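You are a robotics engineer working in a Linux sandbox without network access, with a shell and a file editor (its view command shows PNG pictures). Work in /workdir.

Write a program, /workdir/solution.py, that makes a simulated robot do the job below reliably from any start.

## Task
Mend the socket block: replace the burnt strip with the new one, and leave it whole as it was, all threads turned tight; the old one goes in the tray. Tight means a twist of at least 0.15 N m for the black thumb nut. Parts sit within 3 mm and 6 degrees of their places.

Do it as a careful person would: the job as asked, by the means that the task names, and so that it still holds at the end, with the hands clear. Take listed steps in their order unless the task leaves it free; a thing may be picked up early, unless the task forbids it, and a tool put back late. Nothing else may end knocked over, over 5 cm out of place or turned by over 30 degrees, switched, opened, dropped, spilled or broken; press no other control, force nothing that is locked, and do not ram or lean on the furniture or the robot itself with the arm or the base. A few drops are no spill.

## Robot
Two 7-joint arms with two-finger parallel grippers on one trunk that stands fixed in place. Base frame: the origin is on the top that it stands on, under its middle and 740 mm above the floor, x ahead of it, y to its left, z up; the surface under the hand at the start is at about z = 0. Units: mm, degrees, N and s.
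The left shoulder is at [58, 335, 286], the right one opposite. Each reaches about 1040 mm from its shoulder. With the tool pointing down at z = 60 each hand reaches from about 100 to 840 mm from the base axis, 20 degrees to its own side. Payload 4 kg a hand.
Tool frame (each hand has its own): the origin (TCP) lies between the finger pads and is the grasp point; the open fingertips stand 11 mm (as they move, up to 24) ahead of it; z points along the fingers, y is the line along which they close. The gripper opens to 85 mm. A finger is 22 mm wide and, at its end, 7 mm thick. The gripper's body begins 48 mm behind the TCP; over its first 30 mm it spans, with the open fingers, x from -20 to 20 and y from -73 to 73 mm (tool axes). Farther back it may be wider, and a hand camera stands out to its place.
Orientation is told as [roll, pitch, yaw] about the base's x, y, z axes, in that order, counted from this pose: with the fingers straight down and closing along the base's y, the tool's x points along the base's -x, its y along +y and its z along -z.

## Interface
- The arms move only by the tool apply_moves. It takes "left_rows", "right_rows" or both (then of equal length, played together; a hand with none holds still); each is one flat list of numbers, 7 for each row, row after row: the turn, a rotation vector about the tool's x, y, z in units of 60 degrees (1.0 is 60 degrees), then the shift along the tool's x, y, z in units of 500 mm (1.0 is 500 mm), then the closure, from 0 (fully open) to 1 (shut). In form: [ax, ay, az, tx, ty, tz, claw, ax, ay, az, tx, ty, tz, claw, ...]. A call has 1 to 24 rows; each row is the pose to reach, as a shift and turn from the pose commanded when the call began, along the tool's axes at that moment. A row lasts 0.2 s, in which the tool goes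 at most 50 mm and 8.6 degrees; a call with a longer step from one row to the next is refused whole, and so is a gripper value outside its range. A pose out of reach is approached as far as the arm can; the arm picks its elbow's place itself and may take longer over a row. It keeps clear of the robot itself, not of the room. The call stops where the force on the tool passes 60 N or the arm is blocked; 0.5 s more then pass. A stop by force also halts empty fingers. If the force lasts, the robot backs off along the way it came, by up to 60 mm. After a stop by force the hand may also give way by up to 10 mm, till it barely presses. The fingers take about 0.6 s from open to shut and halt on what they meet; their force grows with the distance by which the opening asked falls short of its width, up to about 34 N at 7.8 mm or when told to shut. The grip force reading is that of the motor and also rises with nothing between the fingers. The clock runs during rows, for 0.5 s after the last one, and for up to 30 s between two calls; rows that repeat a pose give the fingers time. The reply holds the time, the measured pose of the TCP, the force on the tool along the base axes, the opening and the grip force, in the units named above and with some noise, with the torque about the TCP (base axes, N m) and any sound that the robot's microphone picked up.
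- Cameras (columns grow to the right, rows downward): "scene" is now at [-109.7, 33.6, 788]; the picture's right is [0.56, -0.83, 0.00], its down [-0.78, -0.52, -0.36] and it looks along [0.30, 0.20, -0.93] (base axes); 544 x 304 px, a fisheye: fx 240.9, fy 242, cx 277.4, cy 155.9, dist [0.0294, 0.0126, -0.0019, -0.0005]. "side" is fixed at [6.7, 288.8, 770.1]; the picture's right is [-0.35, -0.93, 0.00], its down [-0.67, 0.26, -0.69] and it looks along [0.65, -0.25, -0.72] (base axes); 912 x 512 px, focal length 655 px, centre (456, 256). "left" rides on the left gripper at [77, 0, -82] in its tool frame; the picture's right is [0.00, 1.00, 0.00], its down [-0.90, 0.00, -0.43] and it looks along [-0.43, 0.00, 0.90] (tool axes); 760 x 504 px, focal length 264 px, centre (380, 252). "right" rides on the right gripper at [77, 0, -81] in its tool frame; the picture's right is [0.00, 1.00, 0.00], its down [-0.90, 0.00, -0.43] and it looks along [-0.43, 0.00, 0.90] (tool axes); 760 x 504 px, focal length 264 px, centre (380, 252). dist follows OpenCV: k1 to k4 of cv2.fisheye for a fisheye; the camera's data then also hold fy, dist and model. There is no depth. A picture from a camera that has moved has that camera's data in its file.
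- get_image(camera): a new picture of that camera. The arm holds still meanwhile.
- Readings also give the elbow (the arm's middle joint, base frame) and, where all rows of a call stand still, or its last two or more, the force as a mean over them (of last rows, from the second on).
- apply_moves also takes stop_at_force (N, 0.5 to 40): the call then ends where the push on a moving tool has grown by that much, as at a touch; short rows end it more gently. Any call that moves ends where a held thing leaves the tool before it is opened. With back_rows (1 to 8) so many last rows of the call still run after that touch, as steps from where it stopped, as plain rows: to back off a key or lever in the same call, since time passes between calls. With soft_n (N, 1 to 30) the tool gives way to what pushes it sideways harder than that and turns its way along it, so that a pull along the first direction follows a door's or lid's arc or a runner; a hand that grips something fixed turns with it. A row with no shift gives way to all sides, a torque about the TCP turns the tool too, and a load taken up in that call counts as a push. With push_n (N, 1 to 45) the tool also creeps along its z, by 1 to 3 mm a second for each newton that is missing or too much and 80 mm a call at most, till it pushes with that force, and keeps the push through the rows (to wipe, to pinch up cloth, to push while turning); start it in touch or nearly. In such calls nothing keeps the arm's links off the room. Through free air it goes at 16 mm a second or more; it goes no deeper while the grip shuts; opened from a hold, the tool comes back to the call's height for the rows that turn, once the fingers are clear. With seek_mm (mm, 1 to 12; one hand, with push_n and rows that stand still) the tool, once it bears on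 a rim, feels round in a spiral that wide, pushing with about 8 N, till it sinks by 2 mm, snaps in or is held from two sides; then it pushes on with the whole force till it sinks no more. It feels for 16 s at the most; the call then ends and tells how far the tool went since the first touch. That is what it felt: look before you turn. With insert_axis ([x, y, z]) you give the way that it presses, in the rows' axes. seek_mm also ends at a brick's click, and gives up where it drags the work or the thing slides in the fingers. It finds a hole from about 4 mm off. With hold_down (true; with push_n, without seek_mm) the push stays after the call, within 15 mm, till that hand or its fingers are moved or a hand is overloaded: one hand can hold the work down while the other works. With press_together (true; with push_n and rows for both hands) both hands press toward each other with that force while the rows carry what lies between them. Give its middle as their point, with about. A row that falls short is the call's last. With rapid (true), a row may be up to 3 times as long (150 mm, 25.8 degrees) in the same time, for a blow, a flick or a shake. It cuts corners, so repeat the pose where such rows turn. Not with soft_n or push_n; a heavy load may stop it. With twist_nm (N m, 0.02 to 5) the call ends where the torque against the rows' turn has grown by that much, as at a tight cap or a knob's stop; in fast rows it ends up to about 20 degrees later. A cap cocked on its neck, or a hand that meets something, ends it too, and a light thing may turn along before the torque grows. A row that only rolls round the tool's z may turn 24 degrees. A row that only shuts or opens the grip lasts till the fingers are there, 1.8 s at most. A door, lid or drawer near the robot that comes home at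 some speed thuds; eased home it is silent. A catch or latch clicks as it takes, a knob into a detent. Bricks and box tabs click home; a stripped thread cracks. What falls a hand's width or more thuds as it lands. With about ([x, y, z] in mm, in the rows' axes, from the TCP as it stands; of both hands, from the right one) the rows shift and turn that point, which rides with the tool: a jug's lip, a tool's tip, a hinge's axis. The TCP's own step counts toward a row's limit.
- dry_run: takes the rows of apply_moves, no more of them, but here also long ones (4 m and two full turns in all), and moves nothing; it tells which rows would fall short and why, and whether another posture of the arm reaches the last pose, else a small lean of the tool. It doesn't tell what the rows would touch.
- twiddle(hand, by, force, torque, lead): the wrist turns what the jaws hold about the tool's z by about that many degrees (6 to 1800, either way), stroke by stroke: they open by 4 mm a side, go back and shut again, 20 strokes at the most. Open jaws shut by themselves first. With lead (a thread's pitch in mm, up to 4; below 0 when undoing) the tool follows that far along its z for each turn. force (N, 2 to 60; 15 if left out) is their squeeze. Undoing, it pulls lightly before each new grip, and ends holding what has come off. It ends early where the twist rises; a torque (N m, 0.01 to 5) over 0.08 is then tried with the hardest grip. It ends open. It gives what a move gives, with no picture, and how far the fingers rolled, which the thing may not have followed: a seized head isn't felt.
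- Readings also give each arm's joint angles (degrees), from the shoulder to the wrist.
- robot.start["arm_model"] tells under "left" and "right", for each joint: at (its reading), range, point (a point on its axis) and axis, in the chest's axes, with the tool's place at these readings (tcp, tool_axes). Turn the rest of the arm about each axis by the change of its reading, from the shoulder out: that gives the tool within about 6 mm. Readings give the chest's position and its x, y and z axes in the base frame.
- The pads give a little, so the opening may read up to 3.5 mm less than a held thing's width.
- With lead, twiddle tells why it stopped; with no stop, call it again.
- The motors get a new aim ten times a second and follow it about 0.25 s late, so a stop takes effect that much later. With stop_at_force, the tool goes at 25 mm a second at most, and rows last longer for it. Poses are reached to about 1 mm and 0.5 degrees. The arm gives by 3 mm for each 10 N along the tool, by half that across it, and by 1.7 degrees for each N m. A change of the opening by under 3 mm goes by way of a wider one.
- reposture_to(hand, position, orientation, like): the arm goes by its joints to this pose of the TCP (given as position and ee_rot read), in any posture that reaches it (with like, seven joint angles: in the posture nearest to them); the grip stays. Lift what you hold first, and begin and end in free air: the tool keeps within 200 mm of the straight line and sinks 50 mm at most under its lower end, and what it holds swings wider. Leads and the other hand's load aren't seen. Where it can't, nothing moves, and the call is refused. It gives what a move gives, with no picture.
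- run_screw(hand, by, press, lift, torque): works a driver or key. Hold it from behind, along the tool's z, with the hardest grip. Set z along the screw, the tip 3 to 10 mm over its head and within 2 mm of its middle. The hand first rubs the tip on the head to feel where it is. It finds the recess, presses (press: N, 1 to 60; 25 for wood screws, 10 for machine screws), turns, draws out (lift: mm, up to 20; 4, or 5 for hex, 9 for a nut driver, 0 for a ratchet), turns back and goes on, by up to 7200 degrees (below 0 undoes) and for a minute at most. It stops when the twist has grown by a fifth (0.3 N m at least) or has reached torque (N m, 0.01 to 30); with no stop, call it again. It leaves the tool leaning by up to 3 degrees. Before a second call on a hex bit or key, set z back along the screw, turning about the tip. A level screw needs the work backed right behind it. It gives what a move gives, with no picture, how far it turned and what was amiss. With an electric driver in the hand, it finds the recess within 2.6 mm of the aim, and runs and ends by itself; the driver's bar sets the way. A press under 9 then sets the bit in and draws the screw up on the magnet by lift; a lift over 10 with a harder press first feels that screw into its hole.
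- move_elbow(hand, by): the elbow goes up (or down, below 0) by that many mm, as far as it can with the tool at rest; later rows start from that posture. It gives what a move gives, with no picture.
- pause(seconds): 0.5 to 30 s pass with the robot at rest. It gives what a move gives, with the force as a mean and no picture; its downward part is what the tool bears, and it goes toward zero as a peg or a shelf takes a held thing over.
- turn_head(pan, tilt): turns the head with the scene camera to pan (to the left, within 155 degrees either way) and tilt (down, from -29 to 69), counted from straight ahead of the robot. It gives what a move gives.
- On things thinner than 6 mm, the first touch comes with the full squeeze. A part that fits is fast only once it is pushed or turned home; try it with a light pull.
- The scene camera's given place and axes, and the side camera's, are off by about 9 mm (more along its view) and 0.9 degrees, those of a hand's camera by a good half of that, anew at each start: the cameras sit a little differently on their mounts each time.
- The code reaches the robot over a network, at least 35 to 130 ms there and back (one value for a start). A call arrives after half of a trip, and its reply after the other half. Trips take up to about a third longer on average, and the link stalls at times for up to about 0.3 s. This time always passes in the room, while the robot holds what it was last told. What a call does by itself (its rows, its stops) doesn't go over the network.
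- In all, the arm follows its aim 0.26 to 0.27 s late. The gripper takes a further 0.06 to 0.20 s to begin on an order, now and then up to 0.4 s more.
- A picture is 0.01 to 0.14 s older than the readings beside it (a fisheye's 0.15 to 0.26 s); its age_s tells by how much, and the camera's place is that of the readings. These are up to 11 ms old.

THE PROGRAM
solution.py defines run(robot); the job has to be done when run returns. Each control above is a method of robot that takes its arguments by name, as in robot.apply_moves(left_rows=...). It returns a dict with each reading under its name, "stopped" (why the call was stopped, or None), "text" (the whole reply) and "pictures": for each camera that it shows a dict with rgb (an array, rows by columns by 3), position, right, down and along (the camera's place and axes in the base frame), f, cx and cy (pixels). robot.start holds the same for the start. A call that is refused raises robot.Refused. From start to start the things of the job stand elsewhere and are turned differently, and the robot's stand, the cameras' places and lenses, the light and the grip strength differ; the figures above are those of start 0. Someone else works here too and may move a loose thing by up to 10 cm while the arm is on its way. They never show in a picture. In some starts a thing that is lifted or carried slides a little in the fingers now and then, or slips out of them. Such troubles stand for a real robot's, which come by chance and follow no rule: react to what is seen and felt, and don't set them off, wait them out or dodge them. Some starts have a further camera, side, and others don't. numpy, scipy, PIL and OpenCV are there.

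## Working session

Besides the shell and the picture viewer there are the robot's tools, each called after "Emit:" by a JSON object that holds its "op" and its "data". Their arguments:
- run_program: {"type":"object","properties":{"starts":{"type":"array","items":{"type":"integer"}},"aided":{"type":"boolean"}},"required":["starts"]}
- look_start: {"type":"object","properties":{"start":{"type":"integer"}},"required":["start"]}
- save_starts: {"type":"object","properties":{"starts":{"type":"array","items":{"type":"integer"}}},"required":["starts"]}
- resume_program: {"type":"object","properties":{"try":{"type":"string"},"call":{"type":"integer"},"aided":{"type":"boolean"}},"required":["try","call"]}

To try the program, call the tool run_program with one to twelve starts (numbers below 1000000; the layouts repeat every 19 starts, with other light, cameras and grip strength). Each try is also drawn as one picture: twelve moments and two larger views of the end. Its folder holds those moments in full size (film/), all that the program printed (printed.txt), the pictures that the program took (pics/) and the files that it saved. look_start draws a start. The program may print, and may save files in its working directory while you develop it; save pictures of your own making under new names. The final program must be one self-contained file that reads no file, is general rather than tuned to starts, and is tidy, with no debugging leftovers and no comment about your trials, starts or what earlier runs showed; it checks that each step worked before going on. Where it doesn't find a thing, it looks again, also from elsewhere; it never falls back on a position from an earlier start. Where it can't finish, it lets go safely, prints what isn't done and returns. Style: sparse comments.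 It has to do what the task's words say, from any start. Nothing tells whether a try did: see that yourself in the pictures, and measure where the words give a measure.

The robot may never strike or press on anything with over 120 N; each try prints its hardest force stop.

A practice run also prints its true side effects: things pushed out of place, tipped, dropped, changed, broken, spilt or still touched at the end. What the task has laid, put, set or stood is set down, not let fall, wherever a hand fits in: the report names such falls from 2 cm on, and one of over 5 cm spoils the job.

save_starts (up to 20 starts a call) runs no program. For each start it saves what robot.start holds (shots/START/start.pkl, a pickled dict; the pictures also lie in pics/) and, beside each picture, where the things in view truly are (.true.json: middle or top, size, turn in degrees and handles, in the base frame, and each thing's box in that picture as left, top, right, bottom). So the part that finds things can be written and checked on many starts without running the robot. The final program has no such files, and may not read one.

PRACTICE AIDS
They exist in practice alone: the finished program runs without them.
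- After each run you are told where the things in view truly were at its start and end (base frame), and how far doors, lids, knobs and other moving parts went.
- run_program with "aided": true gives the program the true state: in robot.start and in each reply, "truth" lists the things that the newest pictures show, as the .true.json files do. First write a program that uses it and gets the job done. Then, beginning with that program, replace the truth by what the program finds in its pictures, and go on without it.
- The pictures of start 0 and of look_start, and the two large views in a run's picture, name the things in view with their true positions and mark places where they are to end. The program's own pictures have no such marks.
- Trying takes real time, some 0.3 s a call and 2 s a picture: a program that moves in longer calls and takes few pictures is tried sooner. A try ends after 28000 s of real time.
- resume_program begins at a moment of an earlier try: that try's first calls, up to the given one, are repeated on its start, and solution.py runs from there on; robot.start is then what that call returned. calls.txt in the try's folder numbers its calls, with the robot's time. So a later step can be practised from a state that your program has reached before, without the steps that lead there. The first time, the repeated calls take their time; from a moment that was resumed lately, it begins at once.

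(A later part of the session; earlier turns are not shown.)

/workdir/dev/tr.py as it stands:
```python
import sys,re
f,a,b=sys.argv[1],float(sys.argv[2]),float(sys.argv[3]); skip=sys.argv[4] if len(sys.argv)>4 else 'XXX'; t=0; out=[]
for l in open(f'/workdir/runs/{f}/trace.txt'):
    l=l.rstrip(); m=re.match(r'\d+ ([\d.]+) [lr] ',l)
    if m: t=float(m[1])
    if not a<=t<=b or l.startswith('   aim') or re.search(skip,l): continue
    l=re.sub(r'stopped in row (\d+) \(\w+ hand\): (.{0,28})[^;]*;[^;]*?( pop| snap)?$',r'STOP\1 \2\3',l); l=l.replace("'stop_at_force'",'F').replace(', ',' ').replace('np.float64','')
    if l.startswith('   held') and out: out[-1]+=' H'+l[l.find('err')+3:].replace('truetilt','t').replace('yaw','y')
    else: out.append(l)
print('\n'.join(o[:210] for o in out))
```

View /workdir/pics/m.png

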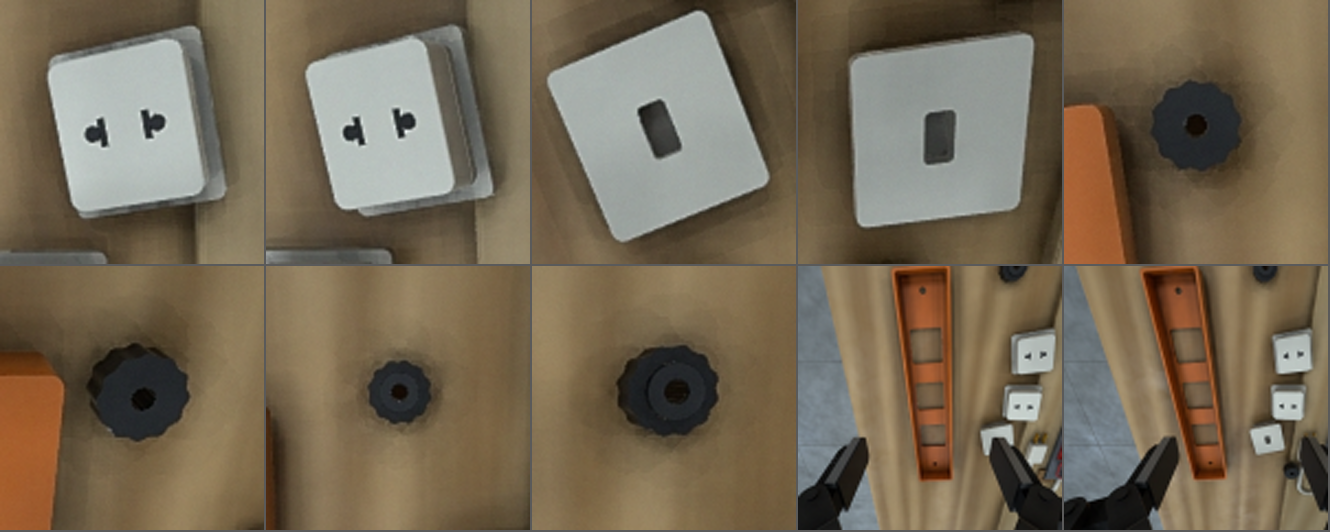

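```bash
cd /workdir; python3 dev/tr.py 019_start26 99 108 "confirm|picture" | cut -c1-200; echo; python3 dev/tr.py 019_start36 518 528 "confirm|picture" | cut -c1-200; echo; python3 dev/tr.py 016_start63 748 758 "confirm|picture" | cut -c1-200; echo; grep -n -B8 -A3 "left the tool" runs/016_start61/trace.txt | grep -v "aim" | cut -c1-200 | head -14; grep -h "hold " runs/014*/trace.txt runs/016*/trace.txt runs/019*/trace.txt | grep "^##" | awk '{gsub(/[\[\]]/," "); for(i=1;i<=NF;i++) if($i=="err"){ if ($(i+3)>3 || $(i+3)<-3 || $(i+1)>3 || $(i+1)<-3) print}}' | cut -c1-140
```

```text
48 100.8 l call<comes_free<carry  p[750.9 46.2 45.9] w12.1 g32 f[-0.01 0.52 -0.44] tq[0.06 0.03 -0.02] H [-1.4 -1.7  0.4] y 0.1 t 0
49 102.0 l call<carry<set_down  p[750.9 46.5 58.1] w12.1 g32 f[-0.4 0.3 0.5] tq[-0.01 -0.03 0.04] H [-1.4 -1.4  0.6] y 0.1 t 0
50 104.0 l call<carry<set_down  p[709.8 -1.9 61.6] w0.0 g26 f[-0.4 -0.4 -0.2] tq[0.01 -0.02 -0.01] STOP5 the held thing left the tool H [-21.1 -29.7  20.1] y -18.9 t 0
## 104 Setback: stopped in row 5 (left hand): the held thing left the tool.
51 105.3 l call<grip<let_go  p[709.8 -1.9 61.4] w29.9 g0 f[0.22 -0.18 -0.13] tq[-0.02 -0.06 -0.02]
52 106.5 l call<back_off<let_go  p[709.2 -0.2 106.7] w29.9 g0 f[1.1 -0.3 -0.4] tq[0.01 0.03 -0.02]
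53 107.3 r call<travel<rest  p[383.0 -258.9 480.6] w43.8 g0 f[-0.3 0.6 -0.3] tq[0.03 0.02 -0.02]

318 518.9 l call<grip<close_on  p[356.6 572.2 31.2] w38.2 g38 f[0.07 -0.11 0.25] tq[0.01 0.02 -0.02]
319 520.7 l call<comes_free<carry  p[357.3 572.2 36.3] w38.2 g38 f[-0.06 -0.01 -0.2] tq[-0.01 -0.02 0.02] H [ 0.  -0.  -0.2] y -1.2 t 0
320 522.5 l call<carry<put_in  p[356.7 572.6 81.2] w38.2 g38 f[0.3 0.3 -0.6] tq[-0.04 0.04 -0.01] H [-0.8 -0.  -0.3] y -1.2 t 0
321 524.7 l call<carry<put_in  p[447.5 478.9 81.3] w0.0 g30 f[0.1 -0.7 0.4] tq[0.01 0.0 0.0] STOP6 the held thing left the tool H [ -3.6 -56.3  39.8] y 3.9 t 0
## 525   seat [-0.5  0.5 16.1]
## 525 Setback: stopped in row 6 (left hand): the held thing left the tool.
322 525.9 l call<grip<let_go  p[447.5 478.9 81.3] w55.7 g0 f[0.13 -0.12 0.19] tq[-0.03 0.0 0.0]
323 527.1 l call<back_off<let_go  p[449.9 478.0 126.7] w55.7 g0 f[0.0 0.7 -0.1] tq[-0.05 0.04 0.01]
324 527.9 r call<travel<rest  p[239.4 -49.6 476.5] w20.0 g0 f[-0.7 0.0 0.0] tq[0.02 -0.03 0.02]

428 748.0 l settle<reach_for<take  p[655.4 201.7 49.8] w56.6 g0 f[0.5 -0.4 0.6] tq[-0.01 0.01 0.01]
430 749.7 l descend<reach_for<take {F: 8} p[656.2 201.3 31.3] w56.6 g0 f[0.6 -0.3 0.6] tq[0.01 0.0 0.01]
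431 751.4 l grip<close_on<take  p[656.3 201.3 31.6] w37.9 g37 f[0.02 -0.09 0.41] tq[-0.03 -0.02 0.0]
432 753.3 l comes_free<carry<put_in  p[657.2 201.4 36.2] w37.9 g37 f[0.07 -0.09 -0.37] tq[-0.01 0.0 0.0] H [0.7 0.4 0.1] y 0.1 t 0
433 755.1 l carry<put_in<lower  p[656.3 201.4 79.4] w23.0 g3 f[-0.4 0.7 -0.3] tq[0.01 -0.01 0.0] H [ 3.8 -5.7 48.3] y 2.1 t 1
## 755   seat [  1.  129.   13.8]
## 755 Setback: the outlet slipped out of the fingers.
434 756.4 l grip<let_go<recover  p[656.3 201.5 79.1] w55.9 g0 f[-0.22 -0.09 -0.28] tq[0.02 -0.01 -0.03]
435 757.6 l back_off<let_go<recover  p[657.1 201.4 124.7] w55.9 g0 f[-0.4 0.3 -0.3] tq[-0.01 0.03 0.0]

125-36 74.0 l grip<close_on<fetch_strip  p[857.5, 101.7, 41.5] w12.2 g43 f[0.16, 0.0, 0.97] tq[-0.01, 0.03, 0.02]  
127-37 76.2 l comes_free<carry<set_down  p[857.1, 101.3, 44.8] w12.2 g43 f[0.23, 0.17, -0.66] tq[0.01, 0.02, 0.01]  
128-   held new strip err [-0.6 -2.1 -2.2] yaw -1.5 truetilt 2
130-38 77.0 l carry<set_down<fetch_strip  p[858.1, 101.5, 52.9] w12.2 g43 f[0.8, 0.9, -0.6] tq[0.03, 0.02, 0.01]  
131-   held new strip err [ 0.3 -1.9 -2.2] yaw -1.5 truetilt 2
133:39 79.1 l carry<set_down<fetch_strip  p[856.6, -19.6, 52.3] w0.2 g31 f[-1.1, -1.0, 0.2] tq[0.03, -0.03, 0.05] stopped in row 6 (left hand): the held thing left the tool; the commanded pose is now 
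134-   held new strip err [ -0.1 -98.    8.3] yaw -1.4 truetilt 0
135:## 79 Setback: stopped in row 6 (left hand): the held thing left the tool.
136-40 80.3 l grip<let_go<recover  p[857.4, -18.7, 52.0] w30.2 g0 f[-0.03, -0.22, -0.03] tq[0.02, -0.01, -0.01]  
138-41 81.7 l back_off<let_go<recover  p[856.6, -18.5, 97.3] w30.2 g0 f[0.5, -0.1, 0.6] tq[-0.02, 0.0, -0.01]  
## 447   hold burnt strip err   1.8 -0.3  4.5  yaw -0.3 truetilt 0 changed  0. 0. 0.   0. 0. 0. 
## 95   hold new strip err  1.9 1.8 3.1  yaw -0.3 truetilt 3 changed  0. 0. 0.   0. 0. 0. 
## 300   hold cover err  -0.4 -0.5  5.2  yaw -0.5 truetilt 0 changed  0. 0. 0.   0. 0. 0. 
## 613   hold outlet err  -1.1 -0.1  3.3  yaw -0.3 truetilt 1 changed   0.  -0.   2.6   0. 0. 0. 
## 658   hold new strip err   0.2  0.6 -4.1  yaw -0.0 truetilt 0 changed  0. 0. 0.   0. 0. 0. 
```

```bash
cd /workdir; ls; wc -l src/*.py; cat src/a_core.py
```

```text
dev
pics
runs
shots
solution.py
src
src_014
src_016
start0
tools_layout.py
  375 src/a_core.py
   79 src/b_parts.py
  277 src/c_sight.py
   40 src/c_truth.py
  926 src/d_job.py
   99 src/z_dev.py
 1796 total
"""Mends the socket block: swaps its burnt strip for the new one and closes it up again.

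Lengths are in mm, angles in degrees. A part's frame has its origin under its middle and x along it.
"""
from contextlib import suppress
from itertools import product

import cv2
import numpy as np
from scipy.optimize import least_squares
from scipy.spatial import ConvexHull, QhullError
from scipy.spatial.transform import Rotation
from scipy.special import expit

AHEAD, ACROSS, UP = np.eye(3)
LEVEL = np.diag([-1., 1., -1.])


class Setback(Exception):
    """A step did not work, but may be tried again."""


class Blind(Setback):
    """The camera can't get a view of a place."""


class Stuck(Exception):
    """The job cannot go on."""


MISHAPS = Setback, QhullError, ValueError, cv2.error


# ---------------------------------------------------------------- geometry

def spin(vector):
    return Rotation.from_rotvec(vector, degrees=True).as_matrix()


def rotvec(R):
    return Rotation.from_matrix(R).as_rotvec(degrees=True)


def norm(vector):
    return np.linalg.norm(vector, axis=-1)


def wrap(angle, period=360):
    return (angle + period / 2) % period - period / 2


def bearing(vector):
    return np.degrees(np.arctan2(vector[1], vector[0]))


def angle_about(axis, a, b):
    return np.degrees(np.arctan2(np.cross(a, b) @ axis, a @ b - (a @ axis) * (b @ axis)))


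class Pose:
    def __init__(self, p, R=np.eye(3)):
        self.p, self.R = np.array(p, float), R

    def __matmul__(self, other):
        return Pose(self.at(other.p), self.R @ other.R)

    def at(self, points):
        return np.asarray(points, float) @ self.R.T + self.p

    def local(self, points):
        return (np.asarray(points, float) - self.p) @ self.R

    def inverse(self):
        return Pose(-self.p @ self.R, self.R.T)

    def moved(self, shift):
        return Pose(self.p + shift, self.R)

    def turned(self, angle, about=None):
        about, R = self.p if about is None else about, spin(UP * angle)
        return Pose(about + R @ (self.p - about), R @ self.R)

    @property
    def heading(self):
        return bearing(self.R[:, 1]) - 90

    @property
    def tilt(self):
        return np.degrees(np.arccos(np.clip(self.R[2, 2], -1, 1)))


def flat(point, heading=0.):
    return Pose(point, spin(UP * heading))


def tool(heading, lean=0., roll=0.):
    """Fingers down and leaning out toward the heading; without roll the camera is on top."""
    return spin(UP * heading) @ spin(-ACROSS * lean) @ np.diag([1., -1., -1.]) @ spin(UP * roll)


def facing(pose):
    """The heading of a tool pose."""
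    return bearing(pose.R[:, 1]) + 90


def between(a, b, step=40., angle=8.):
    turn = rotvec(b.R @ a.R.T)
    n = max(1, int(np.ceil(max(norm(b.p - a.p) / step, norm(turn) / angle))))
    return [Pose(a.p + (b.p - a.p) * k / n, spin(turn * k / n) @ a.R) for k in range(1, n + 1)]


def box(length, width, top, bottom=0.):
    return np.array(list(product((-length / 2, length / 2), (-width / 2, width / 2), (bottom, top))))


def rounded(length, width, radius, top, bottom=0., steps=3):
    """The corners of a box whose upright edges are rounded."""
    arc = np.radians(np.linspace(0, 90, steps))
    quarter = np.c_[length / 2 - radius * (1 - np.cos(arc)), width / 2 - radius * (1 - np.sin(arc))]
    return np.array([(x * a, y * b, z) for x, y in quarter for a in (-1, 1) for b in (-1, 1) for z in (bottom, top)])


class Solid:
    """A convex obstacle. Moving things are lists of balls: x, y, z, radius."""

    def __init__(self, corners, margin=1.5):
        self.planes, self.margin = ConvexHull(corners).equations, margin

    def gap(self, balls):
        outside = (balls[:, :3] @ self.planes[:, :3].T + self.planes[:, 3]).max(1)
        return (outside - balls[:, 3]).min() - self.margin


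def placed(pose, balls):
    return np.hstack([pose.at(balls[:, :3]), balls[:, 3:]])


def apart(a, b):
    return (norm(a[:, None, :3] - b[None, :, :3]) - a[:, None, 3] - b[None, :, 3]).min()


# ---------------------------------------------------------------- the arms

def tip_ahead(width):
    return np.interp(width, (30, 46, 58, 85), (24, 22, 19.6, 11))


def hand_balls(width):
    tip, half = tip_ahead(width), width / 2
    balls = [(0, 0, -100, 40), (0, 0, -140, 46), (77, 0, -95, 28)]
    for side in (-1, 1):
        balls += [(x, side * (half + 3.5), tip - back, 4) for x in (-7, 0, 7) for back in (4, 12, 20, 28, 36)]
        balls += [(x, side * (half + 10), tip - 50, 11) for x in (-5, 5)]
        balls += [(0, side * (half / 2 + 27), -45, 17), (0, side * (46 + half / 4), -65, 20),
                  (0, side * 35, -90, 26), (55, side * 25, -150, 26)]
    return np.array(balls, float)


def pinch(point, heading, lean, clear, width, roll=0.):
    """The tool pose whose fingertips close over the point and keep that far above it."""
    R = tool(heading, lean, roll)
    rise = clear + 11 * np.sin(np.radians(lean)) + 4 * np.cos(np.radians(lean))
    return Pose(point + UP * rise - R[:, 2] * (tip_ahead(width) - 4), R)


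class Chain:
    """The kinematics of one arm."""

    def __init__(self, start, side):
        model = start['arm_model'][side]
        chest = Pose(start['chest position'], np.array(start['chest axes']).T)
        self.at, self.range = np.array(model['at']), np.array(model['range'])
        self.points = chest.at(model['point'])
        self.axes = np.array(model['axis']) @ chest.R.T
        self.axes /= norm(self.axes)[:, None]
        self.tcp = chest @ Pose(model['tcp'], Rotation.from_matrix(np.array(model['tool_axes']).T).as_matrix())
        self.shoulder = self.points[1]
        self.upper, self.fore, self.hand = norm(np.diff([*self.points[[1, 3, 5]], self.tcp.p], axis=0))

    def forward(self, q):
        turns = spin(self.axes * (q - self.at)[:, None])
        R, shift = np.eye(3), np.zeros(3)
        joints, axes = np.empty((7, 3)), np.empty((7, 3))
        for i in range(7):
            joints[i], axes[i] = R @ self.points[i] + shift, R @ self.axes[i]
            R = R @ turns[i]
            shift = joints[i] - R @ self.points[i]
        return Pose(shift, R) @ self.tcp, joints, axes

    def allowed(self, q):
        return q[3] > 10 and np.all(q > self.range[:, 0] + 4) and np.all(q < self.range[:, 1] - 4)

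    def wrist(self, pose):
        return pose.p - pose.R[:, 2] * self.hand - self.shoulder

    def reaches(self, pose):
        return 262 < norm(self.wrist(pose)) < self.upper + self.fore - 4

    def azimuth(self, point):
        return bearing(point - self.shoulder)

    def solve(self, pose, swivel=0.):
        """Joint angles for the pose with the third joint at the swivel, or None."""
        if not self.reaches(pose):
            return None
        wrist, a, b = self.wrist(pose), self.upper, self.fore
        d = norm(wrist)
        q = np.zeros(7)
        q[:4] = (bearing(wrist) * self.axes[0, 2],
                 np.degrees(np.arccos(wrist[2] / d) - np.arccos((a * a + d * d - b * b) / (2 * a * d))),
                 swivel, np.degrees(np.arccos((d * d - a * a - b * b) / (2 * a * b))))
        for _ in range(12):
            straight, joints, axes = self.forward(q)
            miss = wrist + self.shoulder - joints[5]
            if norm(miss) < .5:
                break
            slope = np.cross(axes[:2], joints[5] - joints[:2]).T
            slope = np.c_[slope, np.cross(axes[3], joints[5] - joints[3])]
            q[[0, 1, 3]] += np.degrees(np.linalg.lstsq(slope, miss, rcond=None)[0]).clip(-20, 20)
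        else:
            return None
        found = []
        hinge = np.cross(straight.R[:, 2], pose.R[:, 2]) + 1e-9 * axes[5]
        for sign in (1, -1):
            bent = q.copy()
            bent[4] = angle_about(axes[4], axes[5], sign * hinge)
            bent[5] = sign * angle_about(hinge / norm(hinge), straight.R[:, 2], pose.R[:, 2])
            unrolled, _, last = self.forward(bent)
            bent[6] = angle_about(last[6], unrolled.R[:, 0], pose.R[:, 0])
            if self.allowed(bent):
                found.append(bent)
        return min(found, key=lambda q: abs(q[4]), default=None)

    def trace(self, q, way):
        """The postures that the arm takes along these rows, or None where it can't follow them."""
        postures = []
        for pose in way:
            before = q
            for _ in range(15):
                now, joints, axes = self.forward(q)
                miss = np.r_[(pose.p - now.p) / 1000, np.radians(rotvec(pose.R @ now.R.T))]
                if np.abs(miss).max() < 2e-4:
                    break
                J = np.vstack([np.cross(axes, now.p - joints).T / 1000, axes.T])
                step = np.degrees(J.T @ np.linalg.solve(J @ J.T + 1e-6 * np.eye(6), miss))
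                q = q + step * min(1, 10 / np.abs(step).max())
            else:
                return None
            if not self.allowed(q) or np.abs(q - before).max() > 35:
                return None
            postures.append(q)
        return postures

    def balls(self, q, width):
        pose, joints, _ = self.forward(q)
        links = [np.linspace((*joints[0], 50), (*joints[1], 56), 3),
                 np.linspace((*joints[1], 56), (*joints[3], 60), 10),
                 np.linspace((*joints[3], 60), (*joints[5], 54), 8),
                 np.linspace((*joints[5], 58), (*pose.at([0, 0, -175]), 46), 4)]
        return np.vstack([*links, placed(pose, hand_balls(width))])


class Arm(Chain):
    def __init__(self, rig, side):
        super().__init__(rig.robot.start, side)
        self.rig, self.side = rig, side
        self.read(rig.robot.start)
        self.aim = self.pose
        self.opening = 0. if self.squeeze > 10 else min(self.width, 85.)

    def read(self, reply):
        def value(name):
            return reply[f'{self.side}_{name}']
        R = Rotation.from_euler('xyz', value('ee_rot'), degrees=True).as_matrix() @ LEVEL
        self.pose, self.q = Pose(value('position'), R), np.array(value('joint angles'))
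        self.width, self.squeeze = value('gripper_width'), value('finger_force')
        self.force = np.array(reply.get(f'{self.side}_mean force', value('wrist_force')))
        self.torque = np.array(value('wrist_torque'))

    def play(self, way, **options):
        """Runs the poses as rows. True if the touch or twist that was asked for ended them."""
        for first in range(0, len(way), 24):
            rows = []
            for pose in way[first:first + 24]:
                step = self.aim.inverse() @ pose
                rows += [*rotvec(step.R) / 60, *step.p / 500, 1 - self.opening / 85]
            stopped = self.rig.call('apply_moves', **{f'{self.side}_rows': [float(v) for v in rows]}, **options)
            if stopped and "row's line" in stopped:
                self.aim = min(between(self.aim, pose, .1, .1), key=lambda step: norm(step.p - self.pose.p))
            else:
                self.aim = self.pose if stopped else pose
            if stopped and (not options or any(word in stopped for word in ('limit', 'blocked', 'left the tool'))):
                raise Setback(stopped.split(';')[0])
            if stopped:
                return True
            short = norm(self.pose.p - pose.p) > 15 or norm(rotvec(self.pose.R.T @ pose.R)) > 5
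            if short and 'push_n' not in options:
                self.aim = self.pose
                raise Setback(f'the {self.side} arm fell short')
        return False

    def go(self, pose, step=40., rest=0, **options):
        return self.play(between(self.aim, pose, step) + [pose] * rest, **options)

    def shift(self, by, step=40., rest=0, **options):
        return self.go(self.aim.moved(by), step, rest, **options)

    def corrected(self, pose):
        """The aim that brings the tool to this pose if the arm keeps its present offset."""
        return Pose(pose.p + (self.aim.p - self.pose.p).clip(-6, 6), self.aim.R @ self.pose.R.T @ pose.R)

    def settle(self, pose, within=.6, step=20.):
        self.go(self.corrected(pose) if norm(pose.p - self.pose.p) < 25 else pose, step)
        for _ in range(4):
            miss = pose.p - self.pose.p
            if norm(miss * (1, 1, .4)) < within:
                break
            self.go(Pose(self.aim.p + .7 * miss.clip(-6, 6), self.corrected(pose).R))

    def push(self, way, force, **options):
        self.play(way, push_n=force, insert_axis=(-UP @ self.aim.R).tolist(), **options)

    def press(self, force, circle=0., **options):
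        """Pushes down, feeling round in a circle if one is given, and eases off; gives the height that it reached."""
        way = [self.aim.moved(circle * min(1, k / 8) * spin(UP * 45 * k)[0]).turned(.8 * np.sin(1.26 * k))
               for k in range(1, 16)] if circle else [self.aim] * 2
        self.push(way + [self.aim], force, **options)
        height = self.pose.p[2]
        for _ in range(6):
            if norm(self.force) < 3:
                break
            self.shift(.35 * self.force, rest=2)
        self.aim = self.pose
        return height

    def grip(self, opening):
        self.opening = opening
        self.play([self.aim])

    def swing(self, q):
        pose = self.forward(q)[0]
        orientation = Rotation.from_matrix(pose.R @ LEVEL).as_euler('xyz', degrees=True)
        stopped = self.rig.call('reposture_to', hand=self.side, position=pose.p.tolist(),
                                orientation=orientation.tolist(), like=q.tolist())
        self.aim = pose
        if stopped or norm(self.pose.p - pose.p) > 15:
            self.aim = self.pose
            raise Setback(stopped or f'the {self.side} arm fell short')


class Rig:
    def __init__(self, robot):
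        self.robot, self.snaps = robot, 0
        self.arms = [Arm(self, side) for side in ('left', 'right')]

    def ask(self, name, **arguments):
        try:
            reply = getattr(self.robot, name)(**arguments)
        except self.robot.Refused as refusal:
            raise Setback(f'{name} was refused: {refusal}')
        # An outlet snaps as it goes home and pops as it comes loose.
        heard = str(reply.get('heard'))
        self.snaps += heard.count('snap') - heard.count('pop')
        return reply

    def call(self, name, **arguments):
        reply = self.ask(name, **arguments)
        for arm in self.arms:
            arm.read(reply)
        return reply['stopped']

    def other(self, arm):
        return self.arms[arm is self.arms[0]]
```

```bash
cd /workdir; cat src/b_parts.py
```

```text
# ---------------------------------------------------------------- the things

class Look:
    """What shows of a thing in one colour: convex pieces, each added to (1) or cut from (0) those before."""

    def __init__(self, colour, *pieces):
        self.colour, self.pieces = colour, pieces
        self.corners = np.vstack([corners for corners, _ in pieces])

    def repeated(self, shifts):
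        return Look(self.colour, *[(corners + shift, solid) for shift in shifts for corners, solid in self.pieces])


class Kind:
    """A sort of thing: its size, its sharp marks, its rougher outline, and how the fingers take it."""

    def __init__(self, name, size, marks, outline=(), held=0, opening=0, clear=0, grips=(0,), period=180):
        self.name, self.size, self.period = name, size, period
        self.marks, self.looks = marks, [*marks, *outline]
        self.held, self.opening, self.clear, self.grips = held, opening, clear, grips
        length, width, height = size
        self.long = length > 100
        self.step = 2. if self.long else 1.5
        along, across = (np.linspace(4 - d / 2, d / 2 - 4, int(d // 14) + 2) for d in (length, width))
        self.balls = np.array([(x, y, z, 4) for x in along for y in across for z in (4, height - 4)])

    def fills(self, width):
        return -4 < width - self.held < max(4, self.held / 7)


# Places in the block's frame, whose origin is on the table.
OUTLETS, STUDS, CHANNEL = (70, 0, -70), (131, -131), 14
BOARD_TOP, BASE_TOP, OUTLET_FOOT, COVER_TOP, OUTLET_TOP, STUD_TOP = 10, 18, 34, 42, 52, 54
BOARD = np.array([(-410, -200), (410, 80)])
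TRAY_FLOOR = 4
PITCH, THREAD = 1., 6.
TIGHT, FIRM = .22, .33

PINS = Look('pin', *[(piece + ACROSS * side * v, 1) for side in (-1, 1)
                     for piece, v in ((rounded(4.4, 4.4, 2.2, 18, 18), 9.4), (box(7.8, 1.8, 18, 18), 6.2))])
FACE = Look('white', (rounded(42, 38, 4, 18, 18), 1))
SHELL = Look('orange', (rounded(300, 58, 3, 24), 1), *[(box(42.5, 38.5, 24, 24) + AHEAD * u, 0) for u in OUTLETS])
INSERTS = [box(39, 8, 10.5, 10.5) + AHEAD * u for u in OUTLETS]
RIBS = [box(length, 12, 15, 10) + AHEAD * u for u, length in ((-95, 10), (-35, 30), (35, 30), (95, 10))]
SEATS = [(u, 0, OUTLET_FOOT) for u in OUTLETS]

NUT = Kind('thumb nut', (26, 26, 15),
           [Look('slate', (rounded(24.6, 24.6, 12.3, 15, 15, 5), 1), (rounded(6.4, 6.4, 3.2, 15, 15, 4), 0))],
           [Look('black', (rounded(24.6, 24.6, 12.3, 15, 0, 5), 1))], held=25, opening=40, clear=2, period=15)
COVER = Kind('cover', (300, 58, 24), [SHELL], held=58, opening=78, clear=9)
OUTLET = Kind('outlet', (50, 46, 18), [PINS], [FACE], held=38, opening=56, clear=8.5)
NEW = Kind('new strip', (200, 12, 15), [Look('red', (box(200, 12, 10), 1), *product(INSERTS, [0]), *product(RIBS, [1])),
                                        Look('brass', *product(INSERTS, [1]), *product(RIBS, [0]))],
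           held=12, opening=30, clear=8.2, grips=(-35, 35))
BURNT = Kind('burnt strip', (200, 12, 15), [Look('scorched', *product(INSERTS, [1]), *product(RIBS, [0]))],
             held=12, opening=22, clear=8.2, grips=(-35, 35))
TRAY = Kind('tray', (240, 85, 22), [Look('grey', (np.vstack([rounded(240, 85, 9, 22, 22), box(228, 74, 0)]), 1))])
BASE = Kind('base of the block', (300, 58, BASE_TOP), [Look('grey', (box(300, 58, BASE_TOP, BOARD_TOP), 1))])
BLOCK = Kind('socket block', (300, 58, OUTLET_TOP), [PINS.repeated(SEATS)], [FACE.repeated(SEATS)])
LEAFLET = Look('paper', (np.array([(x, y, z) for x in (-210., 210.) for y, z in ((96, 0), (-96, 0), (-39, 265))]), 1))


class Part:
    """A thing with its place in the block's frame, its pose as last known and a spot to put it down on."""

    def __init__(self, kind, *home):
        self.kind, self.home = kind, flat(home)
        self.pose = self.spot = None
        self.steady = False

    def solid(self, pose=None):
        return Solid((pose or self.pose).at(box(*self.kind.size)))


def board_inset(block, points):
    """How far inside the repair board's edge the points lie."""
    local = block.local(points)[..., :2]
    return np.minimum(local - BOARD[0], BOARD[1] - local).min(-1)
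```

```bash
cd /workdir; sed -n 1,420p src/d_job.py
```

```text
# ---------------------------------------------------------------- moving about

class Mover:
    def __init__(self, robot):
        self.rig = Rig(robot)
        self.worker, self.helper = self.rig.arms
        self.solids = {'table': Solid(box(6000, 6000, 0, -100), 0)}
        self.parts, self.load, self.block, self.wall = [], None, None, None

    def obstacles(self, without=()):
        return ([solid for name, solid in self.solids.items() if name not in without]
                + [part.solid() for part in self.parts if part.pose and part not in (*without, self.load)])

    def gap(self, arm, q, solids, load=None):
        balls = arm.balls(q, arm.opening if load is None else arm.width)
        if load is not None:
            balls = np.vstack([balls, placed(arm.forward(q)[0], load)])
        other = self.rig.other(arm)
        gaps = [solid.gap(balls) for solid in solids] + [apart(balls, other.balls(other.q, other.width)) - 8]
        return -1e3 if arm is self.helper and self.wall.gap(balls) < 0 else min(gaps)

    def passes(self, arm, postures, solids, load=None, margin=6., ends=()):
        """Whether the arm keeps the margin all along, or as much of it as it has at the given ends."""
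        if not postures:
            return False
        margin = min([margin] + [self.gap(arm, postures[end], solids) - 1.5 for end in ends])
        return all(self.gap(arm, q, solids, load) >= margin for q in postures)

    def posture(self, arm, pose, solids=None, margin=0.):
        solids = self.obstacles() if solids is None else solids
        for swivel in (0, -20, 20, -40, 40):
            q = arm.solve(pose, swivel)
            if q is not None and self.gap(arm, q, solids) >= margin:
                return q
        return None

    def travel(self, arm, pose, goal=None):
        """Takes the empty hand to a pose in free air: in straight lines if it can, else by its joints."""
        solids = self.obstacles()
        goal = self.posture(arm, pose, solids) if goal is None else goal
        if goal is None:
            raise Setback(f'the {arm.side} arm has no room for a pose')

        def raised(start):
            return start.moved(UP * max(0, 120 - start.p[2]))
        for stops in ([pose], [raised(arm.aim), raised(pose), pose]):
            way = [step for a, b in zip([arm.aim] + stops, stops) for step in between(a, b, 15, 6)]
            postures = arm.trace(arm.q, [arm.aim] + way)
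            if postures and np.abs(postures[-1] - goal).max() < 40 and self.passes(arm, postures, solids, ends=(0, -1)):
                for stop in stops:
                    if norm(stop.p - arm.aim.p) > 1 or stop is pose:
                        arm.go(stop)
                return
        leave, swings = self.detour(arm, pose, goal, solids)
        arm.go(leave)
        for q in swings:
            arm.swing(q)
        arm.go(pose, 25)

    def detour(self, arm, pose, goal, solids):
        """A pose to draw back to, and postures to swing through from there to a clear approach of the goal."""
        def clear(a, b):
            return self.passes(arm, list(np.linspace(a, b, 2 + int(np.abs(b - a).max() / 2))), solids, margin=20)
        firsts, lasts = (list(self.exits(arm, *end, solids)) for end in ((arm.aim, arm.q), (pose, goal)))
        for (_, last), (leave, first) in product(lasts, firsts):
            if clear(first, last):
                return leave, [last]
        folded = self.resting(arm, goal)
        for via in (folded, *np.random.default_rng(0).normal((2 * folded + arm.q + goal) / 4, 18, (60, 7))):
            if arm.allowed(via):
                leave = next((leave for leave, first in firsts if clear(via, first)), None)
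                last = leave and next((last for _, last in lasts if clear(via, last)), None)
                if last is not None:
                    return leave, [via, last]
        raise Setback(f'the {arm.side} arm has no clear way')

    def exits(self, arm, pose, q, solids):
        """Poses that a clear, straight move up and inward leads to, with their postures."""
        outward, sideways = arm.wrist(pose) * (1, 1, 0), self.block.R[:, 1] * np.sign(self.block.local(pose.p)[1])
        for up, aside in ((0, 0), (60, 0), (130, 0), (60, 40), (130, 70)):
            back = outward / norm(outward) * np.clip(norm(outward) - 660, 0, up / 3)
            away = pose.moved(UP * up - back - sideways * aside)
            postures = arm.trace(q, [pose] + between(pose, away, 15))
            if self.passes(arm, postures, solids, ends=(0,)):
                yield away, postures[-1]

    def resting(self, arm, q):
        """A folded posture, high up and turned a little inward of the block's line."""
        inward = -np.sign(self.block.local(arm.shoulder)[1] - self.block.local(self.rig.other(arm).shoulder)[1])
        turn = (self.block.heading + 12 * inward) * arm.axes[0, 2]
        return np.array([turn, 4, 0, 70, 0, 106, np.clip(q[6], -140, 140)])

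    def rest(self, arm):
        q = self.resting(arm, arm.q)
        if np.abs(arm.q - q).max() > 3:
            self.travel(arm, arm.forward(q)[0], q)

    def back_off(self, arm, by=45.):
        for way in (UP * by, UP * by * .7 - arm.aim.R[:, 2] * by, -arm.aim.R[:, 2] * by):
            if arm.trace(arm.q, between(arm.aim, arm.aim.moved(way), 10)):
                break
        arm.shift(way, 20)


# ---------------------------------------------------------------- keeping track of the things

class Finder(Mover):
    def __init__(self, robot):
        super().__init__(robot)
        self.eyes = Eyes(self.rig)
        self.nuts = [Part(NUT, u, 0, COVER_TOP) for u in STUDS]
        self.outlets = [Part(OUTLET, *seat) for seat in SEATS]
        self.cover = Part(COVER, 0, 0, BASE_TOP)
        self.burnt, self.new = (Part(kind, 0, CHANNEL, BASE_TOP) for kind in (BURNT, NEW))
        self.tray = Part(TRAY, 0, 0, 0)
        self.parts = [*self.nuts, *self.outlets, self.cover, self.burnt, self.new, self.tray]
        self.candidates = (guess for shots in self.glimpses() for guess in rough_blocks(shots))
        self.survey, self.bare = [], None

    def glimpses(self):
        yield list(self.eyes.first.values())
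        for pan in (0, 45, -45):
            self.rig.call('turn_head', pan=pan, tilt=55)
            yield [self.eyes.picture('scene'), *map(self.eyes.shoot, self.rig.arms)]

    def share_work(self):
        self.worker, self.helper = sorted(self.rig.arms, key=lambda arm: norm(arm.shoulder - self.block.p))
        # The room beyond the helper's shoulder is unknown, so that arm stays on this side of it.
        outer = self.block.local(self.helper.shoulder)[1]
        self.wall = Solid(self.block.at(box(6000, 200, 2000) + ACROSS * (outer + np.sign(outer) * 175)), 0)
        self.wall.margin = min(0, self.wall.gap(self.helper.balls(self.helper.q, 85)) - 5)
        self.helper.shift(UP * max(0, 400 - self.helper.pose.p[2]))
        self.rest(self.helper)

    def find_block(self):
        guess = next(self.candidates, None)
        if guess is None:
            raise Stuck('the socket block does not show')
        self.block = guess
        self.solids['unseen'] = Solid(self.block.at(box(900, 900, 80)))
        self.share_work()

        def glance(place, heading, lean):
            self.travel(self.worker, self.block @ Pose(place, tool(heading, lean)))
            return self.eyes.shoot(self.worker)
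        wide = [glance((-150, 40, 260), 0, 20), glance((20, 30, 230), -10, 35)]
        block = find(BLOCK, wide[1:], self.block, 100, ways=LEVELLED)
        if block is None:
            raise Setback('the socket block is not where it seemed to be')
        self.block = flat(block.p * (1, 1, 0), block.heading)
        close = [glance(*view) for view in (((-10, 0, 120), 0, 20), ((0, 20, 110), -80, 0),
                                            ((-20, 0, 110), 0, 0), ((0, -20, 110), 80, 0))]
        self.survey = wide + close
        self.move_block(self.eyes.calibrate(self.worker, self.survey, self.block))
        for part in (*self.nuts, *self.outlets, self.cover, self.burnt):
            part.pose, part.steady = self.block @ part.home, True

    def look_round(self):
        self.eyes.leaflet = leaflet = find_leaflet(self.survey, self.block)
        if leaflet:
            self.solids['leaflet'] = Solid(leaflet.at(LEAFLET.corners), 8)
            for shot in self.survey:
                shot.hide(LEAFLET.corners, leaflet, 6)
        else:
            self.solids['leaflet'] = Solid(self.block.at(box(600, 200, 265) + ACROSS * (BOARD[0, 1] - 140)))
        self.solids.pop('unseen', None)
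        self.bare = bare_wood(self.survey, self.block)
        self.search(self.tray, self.block.at((BOARD[0, 0] / 2, BOARD[:, 1].mean(), 0)))
        self.search(self.new, self.block.at((BOARD[1, 0] / 2, BOARD[:, 1].mean(), 0)), self.survey[1::-1])

    def move_block(self, block):
        """Takes note of the block's pose; what sits on it goes along."""
        for part in self.parts:
            if part.pose and self.on_block(part):
                part.pose = block @ self.block.inverse() @ part.pose
        self.block = block

        def solid(corners, u=0., v=0., margin=1.5):
            return Solid(block.at(corners + (u, v, 0)), margin)
        self.solids.update(board=solid(box(*(BOARD[1] - BOARD[0]), BOARD_TOP), *BOARD.mean(0), 0),
                           cleats=solid(box(320, 76, 16)), base=solid(box(300, 56, 37)),
                           cord=solid(box(150, 90, 28), -135, 35))
        self.solids.update({f'stud {u}': solid(box(18, 18, STUD_TOP), u) for u in STUDS})

    def on_block(self, part):
        u, v, z = self.block.local(part.pose.p)
        return abs(u) < 150 and abs(v) < 29 and z > BASE_TOP - 4

    def at_home(self, part):
        off = (self.block @ part.home).inverse() @ part.pose
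        top = off.p[2] + abs(off.R[2, 0]) * part.kind.size[0] / 2
        high = {COVER: 7, BURNT: 8, NEW: 3.5}.get(part.kind, 2.5)
        return norm(off.p[:2]) < 3 and -4 < top < high and abs(wrap(off.heading, part.kind.period)) < 8

    def check_block(self):
        kind = BLOCK if all(map(self.at_home, self.outlets)) else BASE
        for distance in (240, 320, 240):
            shot = self.view(self.block.at(UP * BASE_TOP), distance, self.block.heading, (17, 35, 0))
            block = find(kind, [shot], self.block, 150)
            if block is not None:
                shift = norm(block.p - self.block.p)
                self.move_block(block)
                if shift < 15 and distance < 300:
                    return
        raise Setback(f'the {kind.name} does not show well')

    def view(self, point, distance, heading=None, leans=(0, 17, 35, 50, 65), aside=0):
        """Takes a picture from where the worker's camera sees the point clear of the fingers."""
        arm = self.worker
        if arm.opening < 85:
            arm.grip(85.)
        azimuth = arm.azimuth(point)
        headings = [azimuth, azimuth - 30, azimuth + 30] if heading is None else [heading, azimuth]
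        for back, heading, lean, side in product((distance, distance + 70), headings, leans, {aside, -aside}):
            R = tool(heading, lean)
            ray = R @ spin(-ACROSS * (17 if distance < 200 else 24)) @ UP
            pose = Pose(point - ray * back - R @ (77, side, -82), R)
            q = self.posture(arm, pose, margin=15)
            if q is not None:
                self.travel(arm, pose, q)
                return self.eyes.shoot(arm)
        raise Blind('there is no place to look from')

    def look_at(self, kind, pose, aside=0):
        top, turn = pose.at(UP * kind.size[2]), wrap(pose.heading - self.block.heading, 180)
        if not kind.long:
            return self.view(top, 165, self.block.heading, aside=aside)
        return self.view(top, 240, self.block.heading + turn * (abs(turn) < 40), (17, 35, 50, 65, 0), aside)

    def others(self, part):
        return [other.pose for other in self.parts if other.kind is part.kind and other is not part]

    def study(self, part, guess):
        """Looks for the part next to the guess from two sides, which tell its height too. True if it is there."""
        kind = part.kind
        ways = TILTED if kind.long else LEVELLED
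        shots = [self.look_at(kind, guess)]
        pose = find(kind, shots, guess, 60, self.others(part), ways)
        if pose is None:
            return False
        if norm((pose.p - guess.p)[:2]) > 30:
            shots = [self.look_at(kind, pose)]
        shots.append(self.look_at(kind, pose, 60))
        pose, sure = confirm(kind, shots, pose, ways)
        if sure < .68 or not -6 < pose.p[2] < 70:
            return False
        part.pose, part.steady = pose, True
        rests = [z for z in (0, BOARD_TOP) if abs(pose.p[2] - self.block.p[2] - z) < 2.5 and pose.tilt < 1.5]
        for z in [part.home.p[2]] if self.at_home(part) else rests:
            part.pose = confirm(kind, shots, flat((*pose.p[:2], self.block.p[2] + z), pose.heading))[0]
        return True

    def search(self, part, near, shots=()):
        """Looks for the part in the given shots, then in new ones, ever farther from the point."""
        kind, near = part.kind, near * (1, 1, 0)
        places = sorted(self.block.at(list(product((-260, 0, 260), (-110, 140), [0]))), key=lambda p: norm(p - near))
        for source in (*shots, near, *places):
            with suppress(Blind):
                shot = source if isinstance(source, Shot) else self.view(source, 300)
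                middle = shot.camera.p * (1, 1, 0) + UP * BOARD_TOP
                for guess in sightings(kind.looks, [shot], middle, 450, kind.step):
                    pose, sure = confirm(kind, [shot], guess, LEVELLED)
                    if (sure > .55 and abs(pose.p[2] - 20) < 45
                            and all(norm((pose.p - other.p)[:2]) > 15 for other in self.others(part))
                            and self.study(part, pose)):
                        return
        raise Setback(f'the {kind.name} does not show anywhere')

    def confirmed(self, part, shot, within):
        """The part's pose in the shot if it is that near to where it should be; else None."""
        pose, sure = confirm(part.kind, [shot], part.pose)
        corners = box(*part.kind.size) if part.kind is not NUT else np.zeros((1, 3))
        return pose if sure > .65 and norm(pose.at(corners) - part.pose.at(corners)).max() < within else None

    def locate(self, part):
        pose = part.steady and self.confirmed(part, self.look_at(part.kind, part.pose), 5)
        if pose:
            part.pose = pose
        elif not self.study(part, part.pose):
            self.search(part, part.pose.p)


# ---------------------------------------------------------------- taking and putting

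class Handler(Finder):
    def __init__(self, robot):
        super().__init__(robot)
        self.carrier = self.held = self.holding = None

    def floor(self, points):
        """The height of the one bare, level surface under all these points, or None."""
        inset = board_inset(self.block, points)
        if not self.bare(points).all():
            return None
        return BOARD_TOP if inset.min() > 4 else 0. if inset.max() < -4 else None

    def spot(self, part):
        """Where the part is put aside: the nearest bare place that the hand reaches well."""
        if part.spot:
            return part.spot
        kind = part.kind
        lean = self.plan_strokes(part)[0] if kind is NUT else 0
        taken = self.obstacles(('table', 'board', part))
        taken += [other.solid(other.spot) for other in self.parts if other.spot and other is not part]
        length, width = kind.size[0] + 24, max(kind.size[1] + 24, kind.opening + 30)
        room = np.array([(x, y, 8, 4) for x in np.linspace(-length / 2, length / 2, int(length // 10) + 1)
                         for y in np.linspace(-width / 2, width / 2, int(width // 10) + 1)])
        side = np.sign(self.block.local(self.worker.shoulder)[1])

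        def cost(place):
            return norm(place - part.home.p[:2]) + 150 * (place[1] * side < 80)
        for u, v in sorted(product(range(-300, 301, 10), range(-300, 301, 10)), key=cost):
            spot = self.block @ flat((u, v, 0))
            z = self.floor(spot.at(room[:, :3]))
            if z is None:
                continue
            spot = spot.moved(UP * z)
            reach = norm(self.worker.wrist(pinch(spot.p, self.usual_heading(kind, spot.p), lean, 20, kind.held)))
            if 290 < reach < 715 and all(solid.gap(placed(spot, room)) > 0 for solid in taken):
                part.spot = spot
                return spot
        raise Setback(f'there is no room to put down the {kind.name}')

    def parked(self, part):
        return norm(part.pose.p - self.spot(part).p) < 12

    def usual_heading(self, kind, point):
        return self.worker.azimuth(point) if kind is NUT else self.block.heading

    def tool_for(self, kind, held, target, heading=None):
        """The tool pose that brings the held part to the target, by the symmetry nearest to the heading."""
        pose = target @ held.inverse()
        turn = wrap((self.usual_heading(kind, target.p) if heading is None else heading) - facing(pose))
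        return pose.turned(turn - wrap(turn, kind.period), target.p)

    def choose_grip(self, part, pose, target, leans=(0, 12), slack=0.):
        kind, arm = part.kind, self.worker
        seated = norm(pose.p - self.block.at(part.home.p)) < 8
        solids = [] if seated else self.obstacles((part,))
        usual = self.usual_heading(kind, pose.p)
        headings = [usual + off for off in (0, -30, 30, -60, 60, 90)] if kind is NUT else \
            sorted((pose.heading, pose.heading + 180), key=lambda h: abs(wrap(h - usual)))
        for lean, heading in product(leans, headings):
            for point in sorted(pose.at(np.outer(kind.grips, AHEAD)), key=lambda p: norm(p - arm.shoulder)):
                grip = pinch(point, heading, lean, kind.clear, kind.held)
                there = self.tool_for(kind, grip.inverse() @ pose, target)
                outward = arm.wrist(grip) / norm(arm.wrist(grip)) * slack
                if (abs(wrap(heading - arm.azimuth(point))) < 125
                        and all(solid.gap(placed(grip, hand_balls(kind.opening))) > 0 for solid in solids)
                        and all(arm.solve(end.moved(UP * up)) is not None
                                for end in (grip.moved(outward), there) for up in (0, 45))):
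                    return grip, point
        return None

    def reach_for(self, arm, part, grip, opening, away=UP * 45, goal=None):
        arm.opening = opening
        self.travel(arm, grip.moved(away), goal)
        arm.settle(grip.moved(away * .4), 1.)
        if not self.confirmed(part, self.eyes.shoot(arm), 5 if arm is self.worker else 15):
            part.steady = False
            raise Setback(f'the {part.kind.name} is no longer where it was')
        self.descend(arm, part, grip)

    def descend(self, arm, part, grip):
        if not arm.go(arm.corrected(grip), 5, stop_at_force=8):
            if norm(arm.pose.p - grip.p) > 1:
                arm.go(arm.corrected(grip))
        elif norm(arm.pose.p - grip.p) > 2.5:
            part.steady = False
            raise Setback('the fingers met something on their way down')

    def close_on(self, arm, part, point):
        arm.grip(0.)
        part.steady = False
        if not part.kind.fills(arm.width):
            raise Setback(f'the fingers did not close on the {part.kind.name}')
        self.note_hold(arm, part, point)

    def note_hold(self, arm, part, point):
        """The pads square the part up and centre it."""
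        across = arm.pose.R[:, 1]
        pose = part.pose.turned(wrap(facing(arm.pose) - part.pose.heading, part.kind.period), point)
        pose = pose.moved(across * (across @ (arm.pose.p - pose.p)))
        self.carrier, self.load, self.held = arm, part, arm.pose.inverse() @ pose

    def take(self, part, target, leans=(0, 12)):
        choice = self.choose_grip(part, part.pose, target, leans)
        if choice is None:
            raise Setback(f'the hand can not get at the {part.kind.name}')
        self.reach_for(self.worker, part, choice[0], part.kind.opening)
        self.close_on(self.worker, part, choice[1])

    def lowest_way(self, arm, q, start, end, load, solids):
        """The corners of the lowest level way that clears everything, with the part in hand."""
        bottoms = [placed(pose, load)[:, 2].min() - 4 for pose in (start, end)]
        aside = self.block.R[:, 1] * (self.block.R[:, 1] @ (end.p - start.p))
        a, b = start.moved(-UP * bottoms[0]), end.moved(-UP * bottoms[1])
        routes = []
        for corners in ([a, b], [a, a.moved(aside), b], [a, b.moved(-aside), b]):
            level = [a] + [pose for leg in zip(corners, corners[1:]) for pose in between(*leg, 12, 4)]
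            swept = np.vstack([placed(pose, load) for pose in level])
            for height in np.arange(max(bottoms) + 8, 100, 3):
                if all(solid.gap(swept + (0, 0, height - 4, 0)) >= 4 for solid in solids):
                    routes += [(height + more, corners, level) for more in (0, 12, 30)]
                    break
        for height, corners, level in sorted(routes, key=lambda route: route[0]):
            level = [pose.moved(UP * height) for pose in level]
            rise = between(start, level[0], 15)
            postures = all(map(arm.reaches, level)) and arm.trace(q, rise + level + between(level[-1], end, 15))
            if (postures and np.abs(np.diff(postures, axis=0)).max() < 9
                    and self.passes(arm, postures[len(rise):len(rise) + len(level)], solids, load, 3)):
                return [corner.moved(UP * height) for corner in corners]
        return None

    def carry(self, arm, end):
        """Lifts the held part and carries it low, to above where the tool pose puts it."""
        way = self.lowest_way(arm, arm.q, arm.pose, end, placed(self.held, self.load.kind.balls), self.obstacles())
        if way is None:
            raise Setback(f'there is no way to carry the {self.load.kind.name}')
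        if not self.comes_free(arm):
```

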